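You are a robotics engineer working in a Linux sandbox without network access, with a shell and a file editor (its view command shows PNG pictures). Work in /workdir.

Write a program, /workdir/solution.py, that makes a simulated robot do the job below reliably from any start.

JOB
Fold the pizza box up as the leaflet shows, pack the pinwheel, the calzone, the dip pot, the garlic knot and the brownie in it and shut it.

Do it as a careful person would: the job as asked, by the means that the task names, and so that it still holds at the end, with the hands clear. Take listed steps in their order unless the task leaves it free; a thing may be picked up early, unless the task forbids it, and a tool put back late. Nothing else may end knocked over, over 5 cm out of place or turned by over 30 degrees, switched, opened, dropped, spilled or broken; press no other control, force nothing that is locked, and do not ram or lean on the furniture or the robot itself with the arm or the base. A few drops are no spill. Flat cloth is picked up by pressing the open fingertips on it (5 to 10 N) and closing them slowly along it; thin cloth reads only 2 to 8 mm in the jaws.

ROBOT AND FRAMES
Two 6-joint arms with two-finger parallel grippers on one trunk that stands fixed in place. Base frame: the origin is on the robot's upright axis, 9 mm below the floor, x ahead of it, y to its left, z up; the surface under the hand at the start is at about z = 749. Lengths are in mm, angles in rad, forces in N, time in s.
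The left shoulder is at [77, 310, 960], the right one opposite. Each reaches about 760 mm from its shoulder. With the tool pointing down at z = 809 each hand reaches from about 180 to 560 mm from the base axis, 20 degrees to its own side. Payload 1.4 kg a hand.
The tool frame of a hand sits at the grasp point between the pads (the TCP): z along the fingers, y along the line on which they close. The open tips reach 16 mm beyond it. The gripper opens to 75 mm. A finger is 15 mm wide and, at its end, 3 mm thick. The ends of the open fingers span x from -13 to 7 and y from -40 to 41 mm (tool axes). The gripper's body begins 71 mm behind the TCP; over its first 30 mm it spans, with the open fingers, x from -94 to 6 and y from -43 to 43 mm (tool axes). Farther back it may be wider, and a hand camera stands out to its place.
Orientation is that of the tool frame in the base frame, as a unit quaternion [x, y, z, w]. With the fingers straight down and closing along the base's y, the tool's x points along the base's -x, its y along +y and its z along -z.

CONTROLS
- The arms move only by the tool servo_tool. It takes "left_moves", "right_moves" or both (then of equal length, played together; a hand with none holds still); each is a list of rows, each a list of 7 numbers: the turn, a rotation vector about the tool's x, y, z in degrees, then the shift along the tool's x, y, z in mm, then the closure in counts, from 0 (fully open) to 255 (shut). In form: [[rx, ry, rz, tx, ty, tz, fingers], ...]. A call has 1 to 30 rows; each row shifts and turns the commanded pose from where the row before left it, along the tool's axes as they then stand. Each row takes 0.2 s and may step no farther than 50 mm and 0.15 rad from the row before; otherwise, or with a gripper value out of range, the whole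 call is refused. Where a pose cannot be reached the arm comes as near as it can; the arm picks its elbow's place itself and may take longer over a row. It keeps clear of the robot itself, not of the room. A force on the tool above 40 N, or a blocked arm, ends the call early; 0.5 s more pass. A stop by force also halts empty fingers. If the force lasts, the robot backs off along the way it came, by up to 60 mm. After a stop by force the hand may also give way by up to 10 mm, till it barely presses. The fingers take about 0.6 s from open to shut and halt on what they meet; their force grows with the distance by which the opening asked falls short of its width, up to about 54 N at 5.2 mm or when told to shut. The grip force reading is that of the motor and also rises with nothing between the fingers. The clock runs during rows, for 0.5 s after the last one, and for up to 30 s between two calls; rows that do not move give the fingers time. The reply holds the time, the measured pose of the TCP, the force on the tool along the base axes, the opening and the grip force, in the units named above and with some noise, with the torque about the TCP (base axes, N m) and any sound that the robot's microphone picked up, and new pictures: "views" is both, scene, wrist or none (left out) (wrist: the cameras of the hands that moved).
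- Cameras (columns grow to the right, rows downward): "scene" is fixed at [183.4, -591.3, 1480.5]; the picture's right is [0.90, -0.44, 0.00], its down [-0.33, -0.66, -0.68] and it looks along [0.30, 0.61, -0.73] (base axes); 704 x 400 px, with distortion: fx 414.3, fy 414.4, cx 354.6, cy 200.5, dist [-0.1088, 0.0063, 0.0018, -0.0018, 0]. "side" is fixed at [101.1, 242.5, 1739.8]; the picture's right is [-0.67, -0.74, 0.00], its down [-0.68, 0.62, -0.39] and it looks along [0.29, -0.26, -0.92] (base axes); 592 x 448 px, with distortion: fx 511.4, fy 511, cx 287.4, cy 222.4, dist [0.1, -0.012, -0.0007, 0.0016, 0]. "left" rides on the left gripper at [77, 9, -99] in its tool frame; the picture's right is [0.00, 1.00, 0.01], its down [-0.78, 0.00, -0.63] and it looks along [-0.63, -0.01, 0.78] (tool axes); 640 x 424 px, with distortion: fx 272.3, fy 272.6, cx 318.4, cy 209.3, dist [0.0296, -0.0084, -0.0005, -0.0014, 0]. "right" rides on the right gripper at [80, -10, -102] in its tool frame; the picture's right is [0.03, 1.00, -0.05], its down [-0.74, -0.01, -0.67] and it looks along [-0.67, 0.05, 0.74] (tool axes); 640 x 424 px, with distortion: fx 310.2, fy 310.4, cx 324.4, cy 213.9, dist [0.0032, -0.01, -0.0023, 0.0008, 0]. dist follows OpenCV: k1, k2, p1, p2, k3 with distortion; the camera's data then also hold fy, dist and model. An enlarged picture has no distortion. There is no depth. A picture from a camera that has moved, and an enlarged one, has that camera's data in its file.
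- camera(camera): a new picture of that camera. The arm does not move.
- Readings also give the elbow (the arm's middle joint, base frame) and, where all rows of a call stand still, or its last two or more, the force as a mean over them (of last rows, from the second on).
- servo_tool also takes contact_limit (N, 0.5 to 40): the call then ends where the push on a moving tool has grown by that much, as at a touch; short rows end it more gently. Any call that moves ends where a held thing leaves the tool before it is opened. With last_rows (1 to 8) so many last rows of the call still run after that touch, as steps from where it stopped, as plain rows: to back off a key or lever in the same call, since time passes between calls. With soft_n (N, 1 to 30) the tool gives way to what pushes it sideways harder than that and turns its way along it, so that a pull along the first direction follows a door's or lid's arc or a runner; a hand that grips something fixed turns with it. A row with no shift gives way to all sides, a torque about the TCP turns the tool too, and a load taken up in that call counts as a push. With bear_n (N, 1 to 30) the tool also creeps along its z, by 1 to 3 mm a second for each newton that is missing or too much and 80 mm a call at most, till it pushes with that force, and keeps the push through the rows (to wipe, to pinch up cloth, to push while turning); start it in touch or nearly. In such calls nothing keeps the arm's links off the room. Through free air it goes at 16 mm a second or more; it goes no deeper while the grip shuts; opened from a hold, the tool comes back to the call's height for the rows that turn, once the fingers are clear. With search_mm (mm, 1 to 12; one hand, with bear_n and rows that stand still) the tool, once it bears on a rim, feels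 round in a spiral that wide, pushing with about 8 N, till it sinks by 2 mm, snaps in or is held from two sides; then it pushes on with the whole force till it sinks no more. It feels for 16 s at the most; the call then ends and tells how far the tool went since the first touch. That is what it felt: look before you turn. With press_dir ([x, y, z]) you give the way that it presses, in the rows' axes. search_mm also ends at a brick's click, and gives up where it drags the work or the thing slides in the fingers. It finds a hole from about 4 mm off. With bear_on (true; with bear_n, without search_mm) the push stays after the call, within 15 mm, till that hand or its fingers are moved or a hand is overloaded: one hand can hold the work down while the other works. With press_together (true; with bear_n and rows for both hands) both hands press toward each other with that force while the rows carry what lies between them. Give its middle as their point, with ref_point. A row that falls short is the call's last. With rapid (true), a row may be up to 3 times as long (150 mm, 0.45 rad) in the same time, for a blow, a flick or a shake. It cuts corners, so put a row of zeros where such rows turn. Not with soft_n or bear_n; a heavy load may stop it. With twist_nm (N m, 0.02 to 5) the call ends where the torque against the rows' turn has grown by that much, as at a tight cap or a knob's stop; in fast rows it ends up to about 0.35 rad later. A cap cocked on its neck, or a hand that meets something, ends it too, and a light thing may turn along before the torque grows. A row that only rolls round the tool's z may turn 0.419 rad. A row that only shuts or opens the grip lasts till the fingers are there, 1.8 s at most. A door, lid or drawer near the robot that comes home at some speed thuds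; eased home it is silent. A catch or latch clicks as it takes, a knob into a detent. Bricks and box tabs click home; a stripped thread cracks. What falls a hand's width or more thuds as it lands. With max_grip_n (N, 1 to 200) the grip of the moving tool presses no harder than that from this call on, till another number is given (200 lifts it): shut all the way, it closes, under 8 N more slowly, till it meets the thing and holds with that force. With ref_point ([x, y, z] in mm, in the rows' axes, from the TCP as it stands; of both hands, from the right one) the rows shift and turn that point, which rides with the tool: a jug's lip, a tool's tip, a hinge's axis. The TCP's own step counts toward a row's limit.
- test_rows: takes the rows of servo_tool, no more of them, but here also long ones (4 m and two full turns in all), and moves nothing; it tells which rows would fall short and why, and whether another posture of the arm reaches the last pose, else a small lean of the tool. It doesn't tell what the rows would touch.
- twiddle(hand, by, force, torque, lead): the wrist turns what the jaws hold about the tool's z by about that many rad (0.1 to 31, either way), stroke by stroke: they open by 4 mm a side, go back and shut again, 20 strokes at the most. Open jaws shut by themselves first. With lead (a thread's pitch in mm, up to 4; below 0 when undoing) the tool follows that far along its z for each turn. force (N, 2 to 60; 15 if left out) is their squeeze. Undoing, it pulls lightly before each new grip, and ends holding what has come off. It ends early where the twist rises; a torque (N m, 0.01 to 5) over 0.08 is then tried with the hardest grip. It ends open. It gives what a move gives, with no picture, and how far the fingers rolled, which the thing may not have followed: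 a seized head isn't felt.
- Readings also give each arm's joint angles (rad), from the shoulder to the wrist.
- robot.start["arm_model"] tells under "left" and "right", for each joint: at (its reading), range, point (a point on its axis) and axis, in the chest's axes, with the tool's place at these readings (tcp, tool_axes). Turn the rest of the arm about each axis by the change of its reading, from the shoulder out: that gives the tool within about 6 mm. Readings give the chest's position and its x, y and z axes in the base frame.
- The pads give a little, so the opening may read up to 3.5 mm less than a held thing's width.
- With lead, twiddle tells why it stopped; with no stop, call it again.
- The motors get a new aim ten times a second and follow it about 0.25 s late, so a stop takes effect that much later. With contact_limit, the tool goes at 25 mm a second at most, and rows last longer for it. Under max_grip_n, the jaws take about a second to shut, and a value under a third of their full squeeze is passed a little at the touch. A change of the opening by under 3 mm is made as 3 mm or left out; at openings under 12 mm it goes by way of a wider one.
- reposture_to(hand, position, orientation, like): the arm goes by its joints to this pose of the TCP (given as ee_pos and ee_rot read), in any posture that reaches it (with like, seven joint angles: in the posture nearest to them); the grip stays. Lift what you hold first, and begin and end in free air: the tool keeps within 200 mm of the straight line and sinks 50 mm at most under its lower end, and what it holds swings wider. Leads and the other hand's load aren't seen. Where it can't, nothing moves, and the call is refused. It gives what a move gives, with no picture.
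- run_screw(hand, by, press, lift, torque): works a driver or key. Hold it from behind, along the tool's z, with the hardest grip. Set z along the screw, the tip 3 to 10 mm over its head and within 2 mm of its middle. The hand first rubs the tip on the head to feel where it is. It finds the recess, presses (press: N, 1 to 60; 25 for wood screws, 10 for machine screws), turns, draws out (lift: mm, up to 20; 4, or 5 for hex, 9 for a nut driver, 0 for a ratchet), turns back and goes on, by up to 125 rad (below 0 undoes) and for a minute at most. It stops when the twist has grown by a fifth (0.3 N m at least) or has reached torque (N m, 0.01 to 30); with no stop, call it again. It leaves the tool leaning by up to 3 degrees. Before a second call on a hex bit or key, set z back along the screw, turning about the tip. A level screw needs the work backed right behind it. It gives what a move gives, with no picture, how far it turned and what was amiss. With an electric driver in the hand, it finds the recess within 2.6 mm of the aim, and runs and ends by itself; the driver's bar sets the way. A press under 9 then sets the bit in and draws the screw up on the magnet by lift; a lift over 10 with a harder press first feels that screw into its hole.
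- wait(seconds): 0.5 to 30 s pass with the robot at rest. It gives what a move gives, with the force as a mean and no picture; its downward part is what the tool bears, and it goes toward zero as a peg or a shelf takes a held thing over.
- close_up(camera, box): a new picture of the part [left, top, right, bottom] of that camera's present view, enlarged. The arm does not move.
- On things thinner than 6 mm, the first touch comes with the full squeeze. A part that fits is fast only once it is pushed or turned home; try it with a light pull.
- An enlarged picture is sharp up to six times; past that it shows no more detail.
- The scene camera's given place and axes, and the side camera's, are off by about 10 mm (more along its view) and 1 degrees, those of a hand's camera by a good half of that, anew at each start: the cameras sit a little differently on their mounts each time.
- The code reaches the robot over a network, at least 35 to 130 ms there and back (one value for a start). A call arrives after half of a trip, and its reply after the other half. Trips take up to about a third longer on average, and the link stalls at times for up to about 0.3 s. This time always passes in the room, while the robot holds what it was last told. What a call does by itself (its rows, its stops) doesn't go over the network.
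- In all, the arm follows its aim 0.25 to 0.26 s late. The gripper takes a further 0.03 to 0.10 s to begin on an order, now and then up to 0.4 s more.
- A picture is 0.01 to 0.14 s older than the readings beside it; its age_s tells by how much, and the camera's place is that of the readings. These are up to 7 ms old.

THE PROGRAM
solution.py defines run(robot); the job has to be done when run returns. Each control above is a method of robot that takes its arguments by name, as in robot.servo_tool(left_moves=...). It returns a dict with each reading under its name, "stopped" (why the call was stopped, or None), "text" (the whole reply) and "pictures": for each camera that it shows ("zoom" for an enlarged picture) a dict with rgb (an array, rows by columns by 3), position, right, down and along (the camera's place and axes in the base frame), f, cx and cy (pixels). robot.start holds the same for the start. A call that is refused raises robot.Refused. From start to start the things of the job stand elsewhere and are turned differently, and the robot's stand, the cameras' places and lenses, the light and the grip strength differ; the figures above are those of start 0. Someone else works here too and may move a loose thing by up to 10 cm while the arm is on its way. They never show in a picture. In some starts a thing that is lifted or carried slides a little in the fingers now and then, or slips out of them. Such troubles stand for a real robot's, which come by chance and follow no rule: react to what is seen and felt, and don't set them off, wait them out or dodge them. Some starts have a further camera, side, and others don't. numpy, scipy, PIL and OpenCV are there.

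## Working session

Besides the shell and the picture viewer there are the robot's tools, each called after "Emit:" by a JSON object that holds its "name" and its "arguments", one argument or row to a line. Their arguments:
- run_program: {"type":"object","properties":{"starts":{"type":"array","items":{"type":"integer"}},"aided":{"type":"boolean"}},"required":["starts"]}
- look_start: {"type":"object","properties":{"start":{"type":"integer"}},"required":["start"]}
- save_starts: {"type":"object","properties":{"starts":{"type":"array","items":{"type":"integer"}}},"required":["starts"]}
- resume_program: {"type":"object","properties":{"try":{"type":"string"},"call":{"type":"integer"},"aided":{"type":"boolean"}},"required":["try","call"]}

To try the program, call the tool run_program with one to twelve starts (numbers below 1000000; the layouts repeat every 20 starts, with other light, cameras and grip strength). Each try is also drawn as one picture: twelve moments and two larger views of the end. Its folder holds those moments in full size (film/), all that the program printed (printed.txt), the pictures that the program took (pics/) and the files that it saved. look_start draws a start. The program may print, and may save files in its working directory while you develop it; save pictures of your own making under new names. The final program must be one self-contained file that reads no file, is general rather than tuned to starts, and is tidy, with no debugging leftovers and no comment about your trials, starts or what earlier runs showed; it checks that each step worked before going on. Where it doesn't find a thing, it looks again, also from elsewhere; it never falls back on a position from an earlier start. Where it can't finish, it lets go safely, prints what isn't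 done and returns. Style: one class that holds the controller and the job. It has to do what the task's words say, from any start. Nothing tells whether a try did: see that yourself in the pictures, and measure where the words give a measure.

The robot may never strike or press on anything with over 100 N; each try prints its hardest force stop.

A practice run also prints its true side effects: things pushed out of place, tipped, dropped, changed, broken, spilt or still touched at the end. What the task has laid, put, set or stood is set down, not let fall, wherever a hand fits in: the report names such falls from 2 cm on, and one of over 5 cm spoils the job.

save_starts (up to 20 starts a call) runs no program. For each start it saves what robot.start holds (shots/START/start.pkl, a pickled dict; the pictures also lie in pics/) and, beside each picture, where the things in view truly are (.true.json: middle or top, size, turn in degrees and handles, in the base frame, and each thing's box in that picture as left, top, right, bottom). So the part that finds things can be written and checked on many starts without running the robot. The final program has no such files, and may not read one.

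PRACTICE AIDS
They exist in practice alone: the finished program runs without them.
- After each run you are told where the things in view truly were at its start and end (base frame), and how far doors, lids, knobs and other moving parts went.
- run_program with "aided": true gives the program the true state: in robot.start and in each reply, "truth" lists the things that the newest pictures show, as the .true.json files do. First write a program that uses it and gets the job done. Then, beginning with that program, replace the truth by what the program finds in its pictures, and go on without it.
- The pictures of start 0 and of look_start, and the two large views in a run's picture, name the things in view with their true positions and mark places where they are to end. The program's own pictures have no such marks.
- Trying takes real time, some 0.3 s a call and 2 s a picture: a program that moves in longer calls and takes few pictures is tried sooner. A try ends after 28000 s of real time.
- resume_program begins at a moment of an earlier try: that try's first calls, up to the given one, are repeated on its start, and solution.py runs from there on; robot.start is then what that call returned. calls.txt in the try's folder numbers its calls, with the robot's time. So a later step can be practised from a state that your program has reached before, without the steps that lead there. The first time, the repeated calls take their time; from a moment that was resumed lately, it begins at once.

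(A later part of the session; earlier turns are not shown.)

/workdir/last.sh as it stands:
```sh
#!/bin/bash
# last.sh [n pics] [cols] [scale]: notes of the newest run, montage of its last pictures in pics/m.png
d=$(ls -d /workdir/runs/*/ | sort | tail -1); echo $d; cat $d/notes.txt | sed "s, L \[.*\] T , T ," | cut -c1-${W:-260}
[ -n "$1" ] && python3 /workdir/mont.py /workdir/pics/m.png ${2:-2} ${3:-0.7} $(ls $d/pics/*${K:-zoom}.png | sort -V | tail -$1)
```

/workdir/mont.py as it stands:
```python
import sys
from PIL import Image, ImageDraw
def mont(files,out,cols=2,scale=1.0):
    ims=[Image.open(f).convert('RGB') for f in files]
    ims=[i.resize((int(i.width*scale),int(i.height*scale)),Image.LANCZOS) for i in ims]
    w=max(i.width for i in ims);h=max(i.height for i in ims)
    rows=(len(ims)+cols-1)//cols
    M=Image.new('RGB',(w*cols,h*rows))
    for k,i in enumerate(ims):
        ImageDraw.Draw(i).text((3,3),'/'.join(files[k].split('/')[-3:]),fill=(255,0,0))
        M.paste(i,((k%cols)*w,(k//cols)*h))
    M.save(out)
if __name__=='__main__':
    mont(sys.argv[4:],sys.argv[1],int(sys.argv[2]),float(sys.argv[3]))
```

```bash
cd /workdir && W=200 ./last.sh 2 2 0.7 | grep -v ' in C'
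```

```text
/workdir/runs/023_start7/
[284 370s] shut C[ 107.7 -134.1   31.9] tilt[-1.2  0.2] F[ 0.3 -0.   2.4] w6.3 g10 hh93 T 390 -82 740 yaw 6   ns=81.5 fs=76.9 nfe=85.7 ffe=-1.7 nbe=-10.5
[286 377s] to 165 C[ 78.8 -69.8  31.8] tilt[ 0.3 -2.1] F[ 3.5  1.9 -1.1] w5.4 g27 hh18 T 391 -83 740 yaw 4   ns=81.5 fs=89.3 nfe=85.7 ffe=146.5 nbe=-10.5
[290 384s] off C[  62.4 -103.7   86.7] tilt[0.9 0.2] F[-0.4 -0.5  6.9] w25.5 g0 hh114 T 391 -83 740 yaw 4   ns=81.5 fs=68.8 nfe=85.7 ffe=81.2 nbe=-10.5
[290 384s] MARK front ears
[304 405s] shut C[-85.5 132.1  27.8] tilt[ 3.7 -1. ] F[-1.9  0.2  1.7] w2.7 g29 hh136 T 386 -77 740 yaw 5   ns=84.6 fs=69.1? nfe=85.7 ffe=75.6 nbe=28.8 front=0.2 bw=-0.4
[306 411s] to 170 C[-88.9  58.   26. ] tilt[ 0.1 -1. ] F[ 0.5 -0.7  2.4] w3.0 g27 hh29 T 386 -77 740 yaw 5   ns=87.9 fs=69.5 nfe=85.7 ffe=75.2 nbe=164.3 front=0.4
[310 418s] off C[-60.8  99.4  83.2] tilt[ 0.1 -0.2] F[0.6 0.6 8.9] w25.5 g0 hh106 T 386 -77 740 yaw 5   ns=81.8 fs=69.6 nfe=85.7 ffe=75.1 nbe=87.2 front=0.4
[316 426s] shut C[ 99.4 134.   27.8] tilt[-2.4  0.4] F[ 2.   1.7 -3.3] w2.7 g34 hh98 T 386 -77 740 yaw 5   ns=81.8 fs=69.6? nfe=85.7 ffe=73.2 nbe=87.2? fbe=-0.6 front=0.4
[318 433s] to 170 C[63.8 79.  28.7] tilt[-2.5  4.8] F[ 6.1 -4.1 -1.5] w6.9 g28 hh53 T 397 -86 740 yaw 20   ns=81.6 fs=86.7 nfe=85.6 ffe=73.2 nbe=87.2? fbe=132.2
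[322 440s] off C[ 60.3 102.4  84. ] tilt[ 0.3 -0.1] F[0.2 0.9 6.7] w25.5 g0 hh139 T 397 -86 740 yaw 20   ns=81.6 fs=68.2 nfe=85.6 ffe=73.2 nbe=87.2? fbe=74.0
[324 440s] MARK ears
```

```bash
cd /workdir && ls && wc -l src/*.py dev/*.py
```

```text
build.py
dev
last.sh
mont.py
pics
runs
shots
solution.py
src
start0
  293 src/a_head.py
  129 src/b_motion.py
  228 src/c_calib.py
   49 dev/ctl.py
   93 dev/devrun.py
   27 dev/e1.py
   10 dev/e2.py
   14 dev/e3.py
   63 dev/fit0.py
   20 dev/fitself.py
   15 dev/hand.py
   31 dev/kin.py
   17 dev/layouts.py
   23 dev/lib.py
   40 dev/mod0.py
   38 dev/prim.py
   17 dev/selfcol.py
   18 dev/util.py
   16 dev/x1.py
   13 dev/x2.py
    4 dev/x3.py
   28 dev/x4.py
 1186 total
```

```bash
cd /workdir && cat src/a_head.py src/b_motion.py
```

```text
"""Fold a pizza box from its flat blank, pack five pieces of food in it and shut it.

Lengths are in mm. The box frame has its origin on the table under the middle of the
base, x across the box (away from the robot), y toward the lid and z up.
"""
import cv2
import numpy as np
from scipy.ndimage import map_coordinates
from scipy.optimize import least_squares
from scipy.spatial.distance import cdist
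from scipy.spatial.transform import Rotation

SIDE = {"left": 1.0, "right": -1.0}
OTHER = {"left": "right", "right": "left"}
UP = np.array([0.0, 0.0, 1.0])
DOWN = np.diag([-1.0, 1.0, -1.0])
SHUT = 255

# The arms: link lengths, joint limits, joint stiffness (N m / rad) and friction (rad).
TCP = np.array([44.0, 0.0, 166.3])
TIP = np.array([1.5, 0.0, 15.0])
TIP_CORNERS = np.array([[6.3, -38.5, 14.2], [6.3, 38.5, 14.2]])
LOWER = np.array([-2.5, -1.5, 0.42, -1.535, -1.535, -2.059])
UPPER = np.array([2.5, 2.05, 3.05, 1.535, 1.535, 2.059])
STIFFNESS = np.array([80.0, 80.0, 80.0, 10.0, 10.0, 10.0])
FRICTION = np.radians([0.4, 1.3, 0.95, 1.25, 1.0, 0.72])

# What is unknown about an arm, each with its count and expected size.
ARM_ERRORS = {
    "lens": (3, 8.0), "aim": (3, 0.012), "zero": (6, 0.03), "foot": (3, 5.0),
    "lean": (3, 0.02), "sag": (6, np.radians([0, 0.06, 0.06, 0.4, 0.4, 0])),
    "play": (6, 0.002), "links": (4, 1.0),
}

# The blank: for each panel its parent, a point on its crease, the crease's axis and its outline.
CARD = 3.0


def mirrored(outline):
    return [(-x, y) for x, y in outline[::-1]]


def symmetric(half):
    return half + mirrored(half)


WALL = [(96.5, -98.2), (147.3, -98.2), (147.3, 98.2), (96.5, 98.2)]
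FRONT_EAR = [(99.5, -98.2), (99.5, -157.6), (135.2, -157.6), (145.3, -137.6), (145.3, -98.2)]
BACK_EAR = [(145.3, 98.2), (145.3, 136.4), (135.2, 156.4), (99.5, 156.4), (99.5, 98.2)]
WING = [(92.2, 159.0), (100.6, 160.8), (109.3, 166.1), (117.6, 175.4), (126.1, 188.9),
        (134.7, 205.8), (134.7, 321.5), (92.2, 338.3)]
SLOT = [(34.8, -97.0), (34.8, -92.4), (71.4, -92.4), (71.4, -97.0)]
PANELS = {
    "base": (None, (0, 0), (1, 0), symmetric([(96.5, -101.5), (96.5, 101.5)])),
    "far side": ("base", (96.5, 0), (0, -1), WALL),
    "near side": ("base", (-96.5, 0), (0, 1), mirrored(WALL)),
    "far front ear": ("far side", (122, -98.2), (-1, 0), FRONT_EAR),
    "near front ear": ("near side", (-122, -98.2), (-1, 0), mirrored(FRONT_EAR)),
    "far back ear": ("far side", (122, 98.2), (1, 0), BACK_EAR),
    "near back ear": ("near side", (-122, 98.2), (1, 0), mirrored(BACK_EAR)),
    "front wall": ("base", (0, -101.5), (-1, 0),
                   symmetric([(97.7, -152.6), (97.7, -107.0), (96.5, -101.5)])),
    "wall top": ("front wall", (0, -152.6), (-1, 0), symmetric([(93.5, -159.5), (93.5, -152.6)])),
    "inner wall": ("wall top", (0, -159.5), (-1, 0),
                   symmetric([(36.0, -207.8), (37.5, -210.8), (69.0, -210.8), (70.5, -207.8),
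                              (90.5, -207.8), (93.5, -159.5)])),
    "back wall": ("base", (0, 101.5), (1, 0), symmetric([(96.4, 101.5), (96.4, 152.6)])),
    "lid": ("back wall", (0, 152.6), (1, 0), symmetric([(92.2, 152.6), (92.2, 345.5)])),
    "far wing": ("lid", (92.2, 250), (0, -1), WING),
    "near wing": ("lid", (-92.2, 250), (0, 1), mirrored(WING)),
    "flap": ("lid", (0, 345.5), (1, 0), symmetric([(86.8, 345.5), (75.2, 387.8)])),
}


def rx(a):
    c, s = np.cos(a), np.sin(a)
    return np.array([[1, 0, 0], [0, c, -s], [0, s, c]])


def ry(a):
    c, s = np.cos(a), np.sin(a)
    return np.array([[c, 0, s], [0, 1, 0], [-s, 0, c]])


def rz(a):
    c, s = np.cos(a), np.sin(a)
    return np.array([[c, -s, 0], [s, c, 0], [0, 0, 1]])


def turned(vector):
    return cv2.Rodrigues(np.asarray(vector, float))[0]


def turn_of(matrix):
    return Rotation.from_matrix(matrix).as_rotvec()


def unit(v):
    return v / np.maximum(np.linalg.norm(v, axis=-1, keepdims=True), 1e-9)


def facing(heading, pitch=0.0, roll=0.0):
    """Fingers down, their straight edge toward heading; pitch swings the tips that way (degrees)."""
    heading, pitch, roll = np.radians([heading, pitch, roll])
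    return rz(heading + np.pi) @ DOWN @ ry(pitch) @ rx(roll)


def shoulder(hand):
    return np.array([60.0, 300.0 * SIDE[hand], 960.0])


def chain(hand, q, links=(0, 0, 0, 0)):
    """The fingertip's place, the tool's axes, and the places and axes of the six joints."""
    r0 = rz(q[0])
    r1, r2, r3 = (r0 @ ry(a) for a in np.cumsum(q[1:4]))
    r5 = r3 @ rx(q[4]) @ rz(q[5])
    places = np.cumsum([shoulder(hand), r0[:, 0] * (20 + links[0]), r1[:, 2] * (264 + links[1]),
                        r2 @ [-60, 0, 245 + links[2]], r3[:, 2] * (74 + links[3]), np.zeros(3)], 0)
    axes = np.array([UP, r0[:, 1], r0[:, 1], r0[:, 1], r3[:, 0], r5[:, 2]])
    return places[5] + r5 @ (TCP + TIP), r5, places, axes


def inverse(hand, tip, axes):
    """The joint angles for a pose of the fingertip; beyond reach the elbow leaves its range."""
    wrist = tip - axes @ (TCP + TIP) - shoulder(hand)
    swing = np.arctan2(wrist[1], wrist[0])
    m = rz(-swing) @ axes
    pitch = np.arctan2(m[0, 2], m[2, 2]) % (2 * np.pi)
    out = np.hypot(wrist[0], wrist[1]) - 20 - 74 * np.sin(pitch)
    rise = wrist[2] - 74 * np.cos(pitch)
    fore = np.hypot(60, 245)
    bend = np.arccos(np.clip((out ** 2 + rise ** 2 - 264 ** 2 - fore ** 2) / (2 * 264 * fore), -1, 1))
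    upper = np.arctan2(out, rise) - np.arctan2(fore * np.sin(bend), 264 + fore * np.cos(bend))
    elbow = bend + np.arctan2(60, 245)
    return np.array([swing, upper, elbow, pitch - upper - elbow,
                     -np.arcsin(np.clip(m[1, 2], -1, 1)), np.arctan2(m[1, 0], m[1, 1])])


def slack(q):
    """How far the nearest joint is from its limit."""
    return float(np.min(np.minimum(q - LOWER, UPPER - q)))


def joint_torques(hand, q, force, torque=(0, 0, 0)):
    """The joint torques (N m) with which the fingertip exerts a force and a torque."""
    tip, _, places, axes = chain(hand, q)
    return np.cross(axes, tip - places) @ force / 1000 + axes @ torque


def gravity_torques(hand, q):
    _, r, places, axes = chain(hand, q)
    centres = np.array([places[0], (places[1] + places[2]) / 2, (places[2] + places[3]) / 2,
                        places[4], places[4] + 10 * r[:, 2], places[4] + 75 * r[:, 2]])
    weights = 9.81 * np.array([0, 1.47, 0.98, 0.47, 0.4, 0.6])
    beyond = np.cumsum((weights[:, None] * centres)[::-1], 0)[::-1]
    levers = beyond - np.cumsum(weights[::-1])[::-1, None] * places
    return (axes[:, 1] * levers[:, 0] - axes[:, 0] * levers[:, 1]) / 1000


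def true_pose(hand, q, errors, lag=0.0, load=None):
    """Where the fingertip truly is when the motors read q."""
    load = gravity_torques(hand, q) if load is None else load
    q = q + errors["zero"] + errors["sag"] * load + errors["play"] * lag
    tip, axes, _, _ = chain(hand, q, errors["links"])
    lean = turned(errors["lean"])
    return lean @ (tip - shoulder(hand)) + shoulder(hand) + errors["foot"], lean @ axes


def unpack_errors(vector):
    errors, at = {}, 0
    for name, (count, size) in ARM_ERRORS.items():
        errors[name] = vector[at:at + count] * size
        at += count
    return errors


def between(start, stops, step, turn):
    """Poses from start through the stops, at most step (mm) and turn (rad) apart."""
    p, r = start[:2]
    poses = []
    for stop in stops:
        p1, r1 = np.asarray(stop[0], float), stop[1]
        vector = turn_of(r.T @ r1)
        n = max(1, int(np.ceil(max(np.linalg.norm(p1 - p) / step, np.linalg.norm(vector) / turn))))
        poses += [(p + (p1 - p) * k / n, r @ turned(vector * k / n), *stop[2:]) for k in range(1, n + 1)]
        p, r = p1, r1
    return poses


def panel_frames(box):
    """For each panel the turn and shift that take it from the flat blank to where it is."""
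    frames = {"base": (rz(np.radians(box["yaw"])), np.array([box["x"], box["y"], box["z"]]))}
    for name, (parent, point, axis, _) in PANELS.items():
        if parent:
            r0, t0 = frames[parent]
            fold = turned(np.radians(box[name]) * np.array([*axis, 0.0]))
            pivot = np.array([*point, CARD / 2])
            frames[name] = (r0 @ fold, t0 + r0 @ (pivot - fold @ pivot))
    return frames


def rod(first, last, count):
    return np.linspace(first, last, count)


FINGER_BALLS = np.concatenate([
    rod((5, 1, 14, 2), (-1, 10, -48, 8), 9), rod((-2, 1, 14, 2), (-38, 7, -30, 7), 7),
    rod((-48, 8, -37, 7), (-84, 11, -54, 8), 4), rod((-3, 15, -62, 10), (-85, 15, -62, 10), 7),
    rod((-6, 5, -8, 5), (-24, 11, -42, 11), 4)])
BODY_BALLS = np.concatenate([
    *(rod((x, -30, -83, 12), (x, 30, -83, 12), 4) for x in (-82, -44, -6)),
    rod((-44, 0, -110, 29), (-44, 0, -150, 29), 3), rod((0, 0, -102, 7), (75, 0, -113, 7), 7),
    [(90, 0, -115, 17)]])


def arm_balls(hand, tip, axes, width):
    """Balls (centre and radius) that fill the fingers, the gripper, its camera and the forearm."""
    finger = FINGER_BALLS + [0, width / 2, 0, 0]
    balls = np.concatenate([finger, finger * [1, -1, 1, 1], BODY_BALLS])
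    balls[:, :3] = tip + (balls[:, :3] - TIP) @ axes.T
    _, _, places, turns = chain(hand, inverse(hand, tip, axes))
    return np.concatenate([balls, rod([*places[4], 33], [*(places[4] - 72 * turns[4]), 33], 4),
                           [[*places[3], 46]], rod([*places[3], 33], [*places[2], 33], 7)])


def plate_gaps(balls):
    """How far balls are from the plate that carries the arms."""
    out = np.stack([balls[:, 0] - 162, np.abs(balls[:, 1]) - 440, balls[:, 2] - 858], 1)
    return np.linalg.norm(np.maximum(out, 0), axis=1) + np.minimum(out.max(1), 0) - balls[:, 3]


def hull_lines(outline):
    corners = cv2.convexHull(np.float32(outline))[:, 0].astype(float)
    normals = unit(np.roll(corners, -1, 0) - corners)[:, ::-1] * [1, -1]
    return normals, np.sum(normals * corners, 1)


HULLS = {name: hull_lines(panel[3]) for name, panel in PANELS.items()}


def panel_gaps(balls, frames, name):
    """How far balls are from one panel of the box."""
    flat = (balls[:, :3] - frames[name][1]) @ frames[name][0]
    beside = np.max(flat[:, :2] @ HULLS[name][0].T - HULLS[name][1], 1)
    above = np.abs(flat[:, 2] - CARD / 2) - CARD / 2
    return np.hypot(np.maximum(beside, 0), np.maximum(above, 0)) - balls[:, 3]


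def ball_gap(some, others):
    return float(np.min(cdist(some[:, :3], others[:, :3]) - some[:, 3:] - others[:, 3]))


def project(view, points):
    """The pixels of points in a view, and which of them lie in the picture."""
    d = (np.asarray(points, float) - view["position"]) @ view["axes"]
    depth = np.maximum(d[..., 2], 1.0)
    x, y = np.clip(d[..., 0] / depth, -2, 2), np.clip(d[..., 1] / depth, -2, 2)
    k1, k2, p1, p2, _ = view["dist"]
    r2 = x * x + y * y
    k = 1 + k1 * r2 + k2 * r2 * r2
    u = view["cx"] + view["f"] * (x * k + 2 * p1 * x * y + p2 * (r2 + 2 * x * x))
    v = view["cy"] + view["fy"] * (y * k + p1 * (r2 + 2 * y * y) + 2 * p2 * x * y)
    rows, columns = view["rgb"].shape[:2]
    corner = (max(view["cx"], columns - view["cx"]) ** 2 + max(view["cy"], rows - view["cy"]) ** 2)
    inside = (d[..., 2] > 20) & (r2 < 1.6 * corner / view["f"] ** 2)
    return np.stack([u, v], -1), inside & (u > 3) & (u < columns - 4) & (v > 3) & (v < rows - 4)


def sample(image, pixels, order=1):
    return map_coordinates(image, [pixels[..., 1], pixels[..., 0]], order=order, mode="nearest")


def cut_edges(step=3.0):
    """Points along the cut edges of the flat blank, with their outward normals and panels."""
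    outlines = [(name, panel[3]) for name, panel in PANELS.items()]
    shapes = [np.float32(outline) for _, outline in outlines]
    points, normals, owners = [], [], []
    for index, (name, outline) in enumerate(outlines + [("base", SLOT), ("base", mirrored(SLOT))]):
        corners = np.array(outline)
        for a, b in zip(corners, np.roll(corners, -1, 0)):
            length, along = np.linalg.norm(b - a), unit(b - a)
            normal = np.array([along[1], -along[0]])
            for s in np.linspace(2, length - 2, int(max(length - 1.5, 0) / step)):
                point = a + along * s
                beside = tuple(map(float, point + 0.7 * normal))
                if index >= len(shapes) or all(cv2.pointPolygonTest(o, beside, False) < 0 for o in shapes):
                    points.append([*point, CARD])
                    normals.append([*normal, 0.0])
                    owners.append(name)
    return np.array(points), np.array(normals), np.array(owners)


EDGE_POINTS, EDGE_NORMALS, EDGE_OWNERS = cut_edges()


class Trouble(Exception):
    """A step could not be done as planned."""


class PizzaBoxJob:
    """The controller of the two arms and the job itself."""

    def __init__(self, robot):
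        self.robot = robot
        self.reading = robot.start
        self.grip = {hand: 0 for hand in SIDE}
        self.command = {hand: chain(hand, self.joints(hand))[:2] for hand in SIDE}
        self.errors = {hand: unpack_errors(np.zeros(34)) for hand in SIDE}
        self.friction = {hand: FRICTION.copy() for hand in SIDE}
        self.bias = {hand: np.zeros(6) for hand in SIDE}
        self.fixed, self.mount = {}, {}
        for name, picture in robot.start["pictures"].items():
            view = self.as_view(name, picture)
            if name in SIDE:
                tip, axes = self.command[name]
                self.mount[name] = (axes.T @ (view["position"] - tip), axes.T @ view["axes"])
            else:
                self.fixed[name] = view
        self.box = dict.fromkeys([*PANELS, "x", "y", "z", "yaw"], 0.0)

    # ------------------------------------------------------------------ moving

    def joints(self, hand):
        """The motors' angles, sharpened by the finer reading of the tool's place."""
        j, s = self.reading[hand + "_joint angles"], -SIDE[hand]
        q = np.array([s * j[0], j[1], j[3], j[4], s * (j[5] - np.pi / 2), s * j[6]])
        axes = chain(hand, q)[1]
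        fine = inverse(hand, self.reading[hand + "_ee_pos"] + axes @ TIP, axes)
        return fine if np.max(np.abs(fine - q)) < 0.02 else q

    def lag(self, hand):
        """How far each motor is from its command."""
        return self.joints(hand) - inverse(hand, *self.command[hand])

    def pose(self, hand):
        """The true place of the fingertip and the true axes of the tool."""
        lag = np.clip(self.lag(hand) / (0.5 * FRICTION), -1, 1)
        return true_pose(hand, self.joints(hand), self.errors[hand], lag)

    def motor_angles(self, hand, tip, axes):
        """What the motors read when the fingertip truly has this pose."""
        errors = self.errors[hand]
        back = turned(errors["lean"]).T
        tip, axes = back @ (tip - shoulder(hand) - errors["foot"]) + shoulder(hand), back @ axes
        q = inverse(hand, tip, axes)
        q = inverse(hand, tip + chain(hand, q)[0] - chain(hand, q, errors["links"])[0], axes)
        return q - errors["zero"] - errors["sag"] * gravity_torques(hand, q)

    def play(self, tracks, **options):
        """Send lists of commanded joint angles, one entry a row, to one or both arms."""
        poses = {}
        for hand, track in tracks.items():
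            self.note("OUT OF RANGE", hand, np.degrees(min(track, key=slack))) if min(map(slack, track)) < -0.03 else 0
            stops = [chain(hand, np.clip(q, LOWER - [0, 0, 0.12, 0, 0, 0], UPPER))[:2] for q in track]
            poses[hand] = between(self.command[hand], stops, 46, 0.145)
        count = max(map(len, poses.values()))
        for first in range(0, count, 30):
            rows, command = {hand + "_moves": [] for hand in tracks}, dict(self.command)
            for hand in tracks:
                for index in range(first, min(first + 30, count)):
                    (p0, r0), (p1, r1) = command[hand], poses[hand][min(index, len(poses[hand]) - 1)]
                    row = [*np.degrees(turn_of(r0.T @ r1)), *(r0.T @ (p1 - r1 @ TIP - p0) + TIP)]
                    rows[hand + "_moves"].append([*map(float, row), int(self.grip[hand])])
                    command[hand] = (p1, r1)
            verdict = self.robot.test_rows(**rows)["text"]
            if "short" in verdict:
                raise Trouble(verdict[verdict.find("("):])
            self.reading, self.command = self.robot.servo_tool(**rows, **options), command
            if self.reading["stopped"]:
                self.command = {hand: chain(hand, self.joints(hand))[:2] for hand in SIDE}
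                return False
        return True

    def lead(self, hand, q, way):
        """What a command needs beyond q for joints that move that way (-1 to 1) to get there."""
        friction = self.friction[hand].copy()
        friction[1] *= 0.3 + 0.075 * abs(gravity_torques(hand, q)[1])
        return friction * way + self.bias[hand]

    def track(self, hand, stops, step, rest):
        """Commands that take the fingertip through stops: (place, axes) or (place, axes, force)."""
        q0, way, track = self.joints(hand), np.zeros(6), []
        for tip, axes, *force in between(self.pose(hand), stops, step, min(0.12, step / 100)):
            q = self.motor_angles(hand, tip, axes)
            way = np.clip(way + (q - q0) / np.radians(0.15), -1, 1)
            push = joint_torques(hand, q, *force) / STIFFNESS if force else 0.0
            track.append(q + self.lead(hand, q, way) + push)
            q0 = q
        return track + track[-1:] * rest

    def move(self, step=30, rest=0, squeeze=None, **ways):
        options = {"max_grip_n": squeeze} if squeeze else {}
        return self.play({hand: self.track(hand, stops, step, rest) for hand, stops in ways.items()}, **options)

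    def swing(self, rest=0, **goals):
        """Go to poses in free air along straight lines of the joints."""
        tracks = {}
        for hand, (tip, axes) in goals.items():
            q0, q1 = self.joints(hand), self.motor_angles(hand, tip, axes)
            start = self.pose(hand)
            count = int(max(np.linalg.norm(tip - start[0]) / 32, np.max(np.abs(q1 - q0)) / 0.12)) + 1
            stops = []
            for share in np.linspace(0, 1, count + 1)[1:]:
                p, r = true_pose(hand, q0 + (q1 - q0) * share, self.errors[hand])
                p[2] = max(p[2], min(start[0][2], tip[2]))
                stops.append((p, r))
            tracks[hand] = self.track(hand, stops, 44, rest)
        return self.play(tracks)

    def parking(self, hand):
        return (np.array([230.0, 520.0 * SIDE[hand], 990.0]), facing(180 + 40 * SIDE[hand]))

    def park(self, *hands):
        self.swing(**{hand: self.parking(hand) for hand in hands})

    def at(self, x, y, z):
        """A point of the box frame in the base frame."""
        return self.along([x, y, z]) + [self.box["x"], self.box["y"], self.box["z"]]

    def along(self, vector):
        """A direction or axes of the box frame in the base frame."""
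        return rz(np.radians(self.box["yaw"])) @ np.asarray(vector, float)
```

```bash
cd /workdir && cat src/c_calib.py
```

```text
    # ------------------------------------------------------------------ pictures

    @staticmethod
    def as_view(name, picture):
        axes = np.stack([picture["right"], picture["down"], picture["along"]], 1)
        return {"name": name, "rgb": np.asarray(picture["rgb"]), "axes": turned(turn_of(axes)),
                "position": np.array(picture["position"], float), "f": picture["f"],
                "fy": picture.get("fy", picture["f"]), "cx": picture["cx"], "cy": picture["cy"],
                "dist": np.array(picture.get("dist", np.zeros(5)), float)}

    def camera_pose(self, hand, tip, axes, errors):
        lens, aim = self.mount[hand]
        return tip + axes @ (lens + errors["lens"]), axes @ turned(errors["aim"]) @ aim

    def look(self, name):
        """A new picture, with the camera's place as well as it is known."""
        view = self.as_view(name, self.robot.camera(camera=name)["pictures"][name])
        if name in SIDE:
            view["position"], view["axes"] = self.camera_pose(name, *self.pose(name), self.errors[name])
        else:
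            view["position"], view["axes"] = self.fixed[name]["position"], self.fixed[name]["axes"]
        return view

    # ------------------------------------------------------------------ calibration on the flat blank

    def find_blank(self, views, table):
        """Set the box's pose to where the outline of the flat blank fits the views best."""
        cell = 4.0
        xs, ys = np.arange(-150, 950, cell), np.arange(-800, 900, cell)
        grid = np.stack([*np.meshgrid(xs, ys, indexing="ij"), np.full((len(xs), len(ys)), table)], -1)
        best = (-np.inf, None)
        for view in views:
            pixels, inside = project(view, grid)
            plan = np.log(sample(view["rgb"].min(2).astype(np.float32), pixels) + 40)
            plan = cv2.GaussianBlur(plan, (0, 0), 1.2)
            slope = np.stack(np.gradient(plan), -1)
            slope = np.float32(slope / (np.linalg.norm(slope, axis=-1, keepdims=True) + 0.02) * inside[..., None])
            for yaw in np.arange(-60, 60.1, 1.5):
                r = rz(np.radians(yaw))[:2, :2]
                cells = np.round(EDGE_POINTS[:, :2] @ r.T / cell).astype(int)
                low = cells.min(0)
                pattern = np.zeros((*(cells.max(0) - low + 1), 2), np.float32)
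                np.add.at(pattern, tuple((cells - low).T), -EDGE_NORMALS[:, :2] @ r.T)
                _, score, _, (j, i) = cv2.minMaxLoc(cv2.matchTemplate(slope, pattern, cv2.TM_CCORR))
                if score > best[0]:
                    best = (score, {"x": xs[i - low[0]], "y": ys[j - low[1]], "z": table - CARD, "yaw": yaw})
        self.box.update(best[1])
        return best[0] / len(EDGE_POINTS)

    def fit_camera(self, view, doubt):
        """The camera's pose in the box frame from the flat blank's outline; doubt is in degrees."""
        turn = self.along(np.eye(3))
        first = turn.T @ (view["position"] - self.at(0, 0, 0))
        view = {**view, "position": first, "axes": turn.T @ view["axes"]}
        light = view["rgb"].min(2).astype(np.float32)
        pixels, inside = project(view, EDGE_POINTS - 12 * EDGE_NORMALS)
        if inside.sum() < 60:
            return None
        white = np.percentile(sample(light, pixels[inside]), 75)
        dark = cv2.morphologyEx(np.uint8(view["rgb"].max(2) < 0.3 * white), cv2.MORPH_OPEN, np.ones((9, 9)))
        free = 1 - cv2.dilate(dark, np.ones((9, 9)))
        soft = cv2.GaussianBlur(np.clip(light / white, 0.5, 0.9), (0, 0), 2.5)
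        scale = 0.015 * np.linalg.norm(EDGE_POINTS - first, axis=1, keepdims=True)
        pairs = np.stack([EDGE_POINTS - scale * EDGE_NORMALS, EDGE_POINTS + scale * EDGE_NORMALS])[:, ::3]

        def contrast(axes):
            pixels, inside = project({**view, "axes": axes}, pairs)
            values = sample(soft, pixels)
            return np.sum(np.clip(values[0] - values[1], -0.15, 0.15) * inside.all(0) * sample(free, pixels[1], 0))

        steps = np.radians(np.linspace(-doubt, doubt, int(doubt / 1.2) * 2 + 1))
        view["axes"] = max((view["axes"] @ turned([a, b, c]) for a in steps for b in steps
                            for c in 0.7 * steps[::2]), key=contrast)
        light = cv2.GaussianBlur(light, (0, 0), 0.7)

        def shifted(x):
            return {**view, "position": view["position"] + x[:3], "axes": view["axes"] @ turned(x[3:] / 200)}

        for reach in (14, 10, 7, 4, 3, 2, 2)[0 if doubt > 4 else 2:]:
            pixels, inside = project(view, EDGE_POINTS)
            along = unit(project(view, EDGE_POINTS + 0.5 * np.cross(UP, EDGE_NORMALS))[0] - pixels)
            normals = along[:, ::-1] * [-1, 1]
            offsets, strength = self.strongest_edge(light, pixels, normals, reach)
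            found = pixels + normals * offsets[:, None]
            inside &= sample(free, found, 0) > 0
            use = inside & (strength > 0.03 * white)
            if use.sum() < 60:
                return None

            def misfit(x):
                miss = np.sum((project(shifted(x), EDGE_POINTS[use])[0] - found[use]) * normals[use], 1)
                return np.r_[miss, (view["position"] + x[:3] - first) / 30]

            fit = least_squares(misfit, np.zeros(6), loss="cauchy", f_scale=reach / 5)
            view = shifted(fit.x)
        share = np.sum(np.abs(fit.fun[:-3]) < 0.8) / inside.sum()
        if share < 0.6:
            return None
        spread = np.linalg.inv(fit.jac.T @ fit.jac / 0.6 ** 2 + 1e-4 * np.eye(6)) + 0.3 ** 2 * np.eye(6)
        return {**view, "weight": np.linalg.inv(np.linalg.cholesky(spread)), "white": white, "share": share}

    @staticmethod
    def strongest_edge(image, pixels, normals, reach):
        """How far along each normal the image darkens most steeply, and by how much."""
        steps = np.arange(-reach - 1, reach + 1.01, 0.5)
        profiles = sample(image, pixels[:, None] + normals[:, None] * steps[:, None], 3)
        drops = profiles[:, :-2] - profiles[:, 2:]
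        best, rows = drops[:, 1:-1].argmax(1) + 1, np.arange(len(pixels))
        before, peak, after = drops[rows, best - 1], drops[rows, best], drops[rows, best + 1]
        fine = np.clip(0.25 * (before - after) / np.minimum(before - 2 * peak + after, -1e-6), -0.5, 0.5)
        return steps[best + 1] + fine, peak * (peak >= np.maximum(before, after))

    def find_fingertips(self, hand, view):
        """The pixels of those open fingertips that show against a bright ground."""
        lens, aim = self.mount[hand]
        guesses, _ = project({**view, "position": lens, "axes": aim}, TIP_CORNERS - TIP)
        roots, _ = project({**view, "position": lens, "axes": aim}, [[0, -47, -45], [0, 47, -45]])
        light = cv2.resize(view["rgb"].max(2).astype(np.float32), None, fx=3, fy=3, interpolation=cv2.INTER_CUBIC)
        tips = []
        for index, (guess, root) in enumerate(zip(np.int32(guesses * 3), np.int32(roots * 3))):
            left, top = guess[0] - 180, max(guess[1] - 180, 0)
            window = light[top:root[1], left:left + 360]
            black = np.percentile(window, 4)
            _, labels, stats, _ = cv2.connectedComponentsWithStats(np.uint8(window < 0.55 * black + 0.45 * view["white"]))
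            if len(stats) < 2:
                continue
            ys, xs = np.nonzero(labels == 1 + stats[1:, 4].argmax())
            if ys.min() > 10 and np.ptp(xs[ys < ys.min() + 45]) < 75:
                tips.append((index, (np.array([left + xs[ys < ys.min() + 5].mean() + 0.5, top + ys.min()])) / 3 - 0.5))
        return tips

    def calibration_poses(self, hand, view, count):
        """Varied poses above the blank from which the hand's camera sees much of its outline."""
        random, options = np.random.default_rng(0), []
        for _ in range(3000):
            tip = self.at(*random.uniform([-140, -200, 60], [140, 300, 150]))
            axes = facing(*random.uniform([0, -35, -35], [360, 10, 35]))
            q = self.motor_angles(hand, tip, axes)
            lens, aim = self.camera_pose(hand, tip, axes, self.errors[hand])
            if slack(q) < 0.1 or min(lens[0], (tip + axes @ [-95, 0, -90])[0], chain(hand, q)[2][4, 0]) < 210:
                continue
            pixels, inside = project({**view, "position": lens, "axes": aim}, self.along(EDGE_POINTS.T).T + self.at(0, 0, 0))
            if np.sum(inside & (pixels[:, 1] < 290)) > 230:
                options.append((q, tip, axes))
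        angles = np.array([option[0] for option in options])
        scaled = angles / angles.std(0)
        chosen = [int(np.argmin(np.linalg.norm(scaled - scaled.mean(0), axis=1)))]
        while len(chosen) < count:
            chosen.append(int(np.argmax(np.linalg.norm(scaled[:, None] - scaled[chosen], axis=2).min(1))))
        return [options[k][1:] for k in sorted(chosen, key=lambda k: angles[k, 5] * SIDE[hand])]

    def survey(self, hand):
        """Look at the flat blank from many poses; note what each tells about the arm."""
        shots, tips, lags = [], [], []
        self.grip[hand] = 0
        for tip, axes in self.calibration_poses(hand, self.look(hand), 12):
            before = self.joints(hand)
            self.swing(rest=3, **{hand: (tip, axes)})
            q = self.joints(hand)
            lags.append((q - before, self.lag(hand), gravity_torques(hand, q)))
            shot = self.fit_camera(self.look(hand), 9)
            if shot:
                shots.append({**shot, "q": q, "lag": np.clip(self.lag(hand) / (0.5 * FRICTION), -1, 1),
                              "load": gravity_torques(hand, q)})
                tips += self.find_fingertips(hand, shot)
        self.park(hand)
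        moved, lag, load = np.array(lags).transpose(1, 2, 0)
        for j in range(6):
            way = np.sign(moved[j]) * (0.3 + 0.075 * np.abs(load[j]) if j == 1 else 1)
            use = np.abs(moved[j]) > 0.03
            rows = np.r_[np.c_[way, np.ones(len(way))][use], [[1, 0], [0, 1.5]]]
            fit = np.linalg.lstsq(rows, np.r_[-lag[j][use], FRICTION[j], 0], rcond=None)[0]
            self.friction[hand][j], self.bias[hand][j] = fit
        return shots, {k: np.median([p for i, p in tips if i == k], 0) for k in {i for i, _ in tips}}

    def adjust(self, shots, tips, fixed):
        """Fit the errors of both arms and the blank's pose to all that the cameras saw."""
        keys = ("x", "y", "z", "yaw")

        def miss(shot, position, axes, x):
            turn = rz(np.radians(x[3])).T
            return np.r_[turn @ (position - x[:3]) - shot["position"],
                         200 * cv2.Rodrigues(shot["axes"].T @ turn @ axes)[0][:, 0]]

        def arm_misfit(hand, x, vector):
            errors, parts = unpack_errors(vector), [vector]
            for shot in shots[hand]:
                pose = true_pose(hand, shot["q"], errors, shot["lag"], shot["load"])
                parts.append(shot["weight"] @ miss(shot, *self.camera_pose(hand, *pose, errors), x))
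            lens, aim = self.camera_pose(hand, TIP, np.eye(3), errors)
            pixels, _ = project({**shots[hand][0], "position": lens, "axes": aim}, TIP_CORNERS)
            return np.concatenate(parts + [(pixels[k] - seen) / 0.7 for k, seen in tips[hand].items()])

        def misfit(x):
            parts = [arm_misfit("left", x, x[4:38]), arm_misfit("right", x, x[38:])]
            for name, shot in fixed.items():
                parts.append(miss(shot, self.fixed[name]["position"], self.fixed[name]["axes"], x) / [12, 12, 12, 3, 3, 3])
            return np.concatenate(parts)

        x = least_squares(misfit, np.r_[[self.box[k] for k in keys], np.zeros(68)], max_nfev=8, method="trf").x
        fit = least_squares(misfit, x, loss="soft_l1", f_scale=2.5, max_nfev=8)
        self.box.update(zip(keys, fit.x))
        self.errors = {"left": unpack_errors(fit.x[4:38]), "right": unpack_errors(fit.x[38:])}
        for name, shot in fixed.items():
            self.fixed[name].update(position=self.at(*shot["position"]), axes=self.along(shot["axes"]))
        return float(np.sqrt(np.mean(fit.fun ** 2)))

    def calibrate(self):
        """Find the blank and use it to measure how the arms and cameras truly stand."""
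        self.park(*SIDE)
        fixed, places = {}, []
        for name in self.fixed:
            view = self.look(name)
            self.find_blank([view], 745.0)
            if shot := self.fit_camera(view, 3):
                fixed[name] = shot
                turn = view["axes"] @ shot["axes"].T
                places.append([*(view["position"] - turn @ shot["position"]), np.degrees(np.arctan2(turn[1, 0], turn[0, 0]))])
        self.box.update(zip(("x", "y", "z", "yaw"), np.mean(places, 0)))
        self.note("blank", places, {n: s["share"] for n, s in fixed.items()})
        shots, tips = {}, {}
        for hand in SIDE:
            shots[hand], tips[hand] = self.survey(hand)
            self.note(hand, np.array([s["share"] for s in shots[hand]]), tips[hand], np.degrees(self.friction[hand]), np.degrees(self.bias[hand]))
        rms = self.adjust(shots, tips, fixed)
        self.note("adjusted", rms, [self.box[k] for k in ("x", "y", "z", "yaw")])
        self.keep("cal", (shots, tips, fixed))
```

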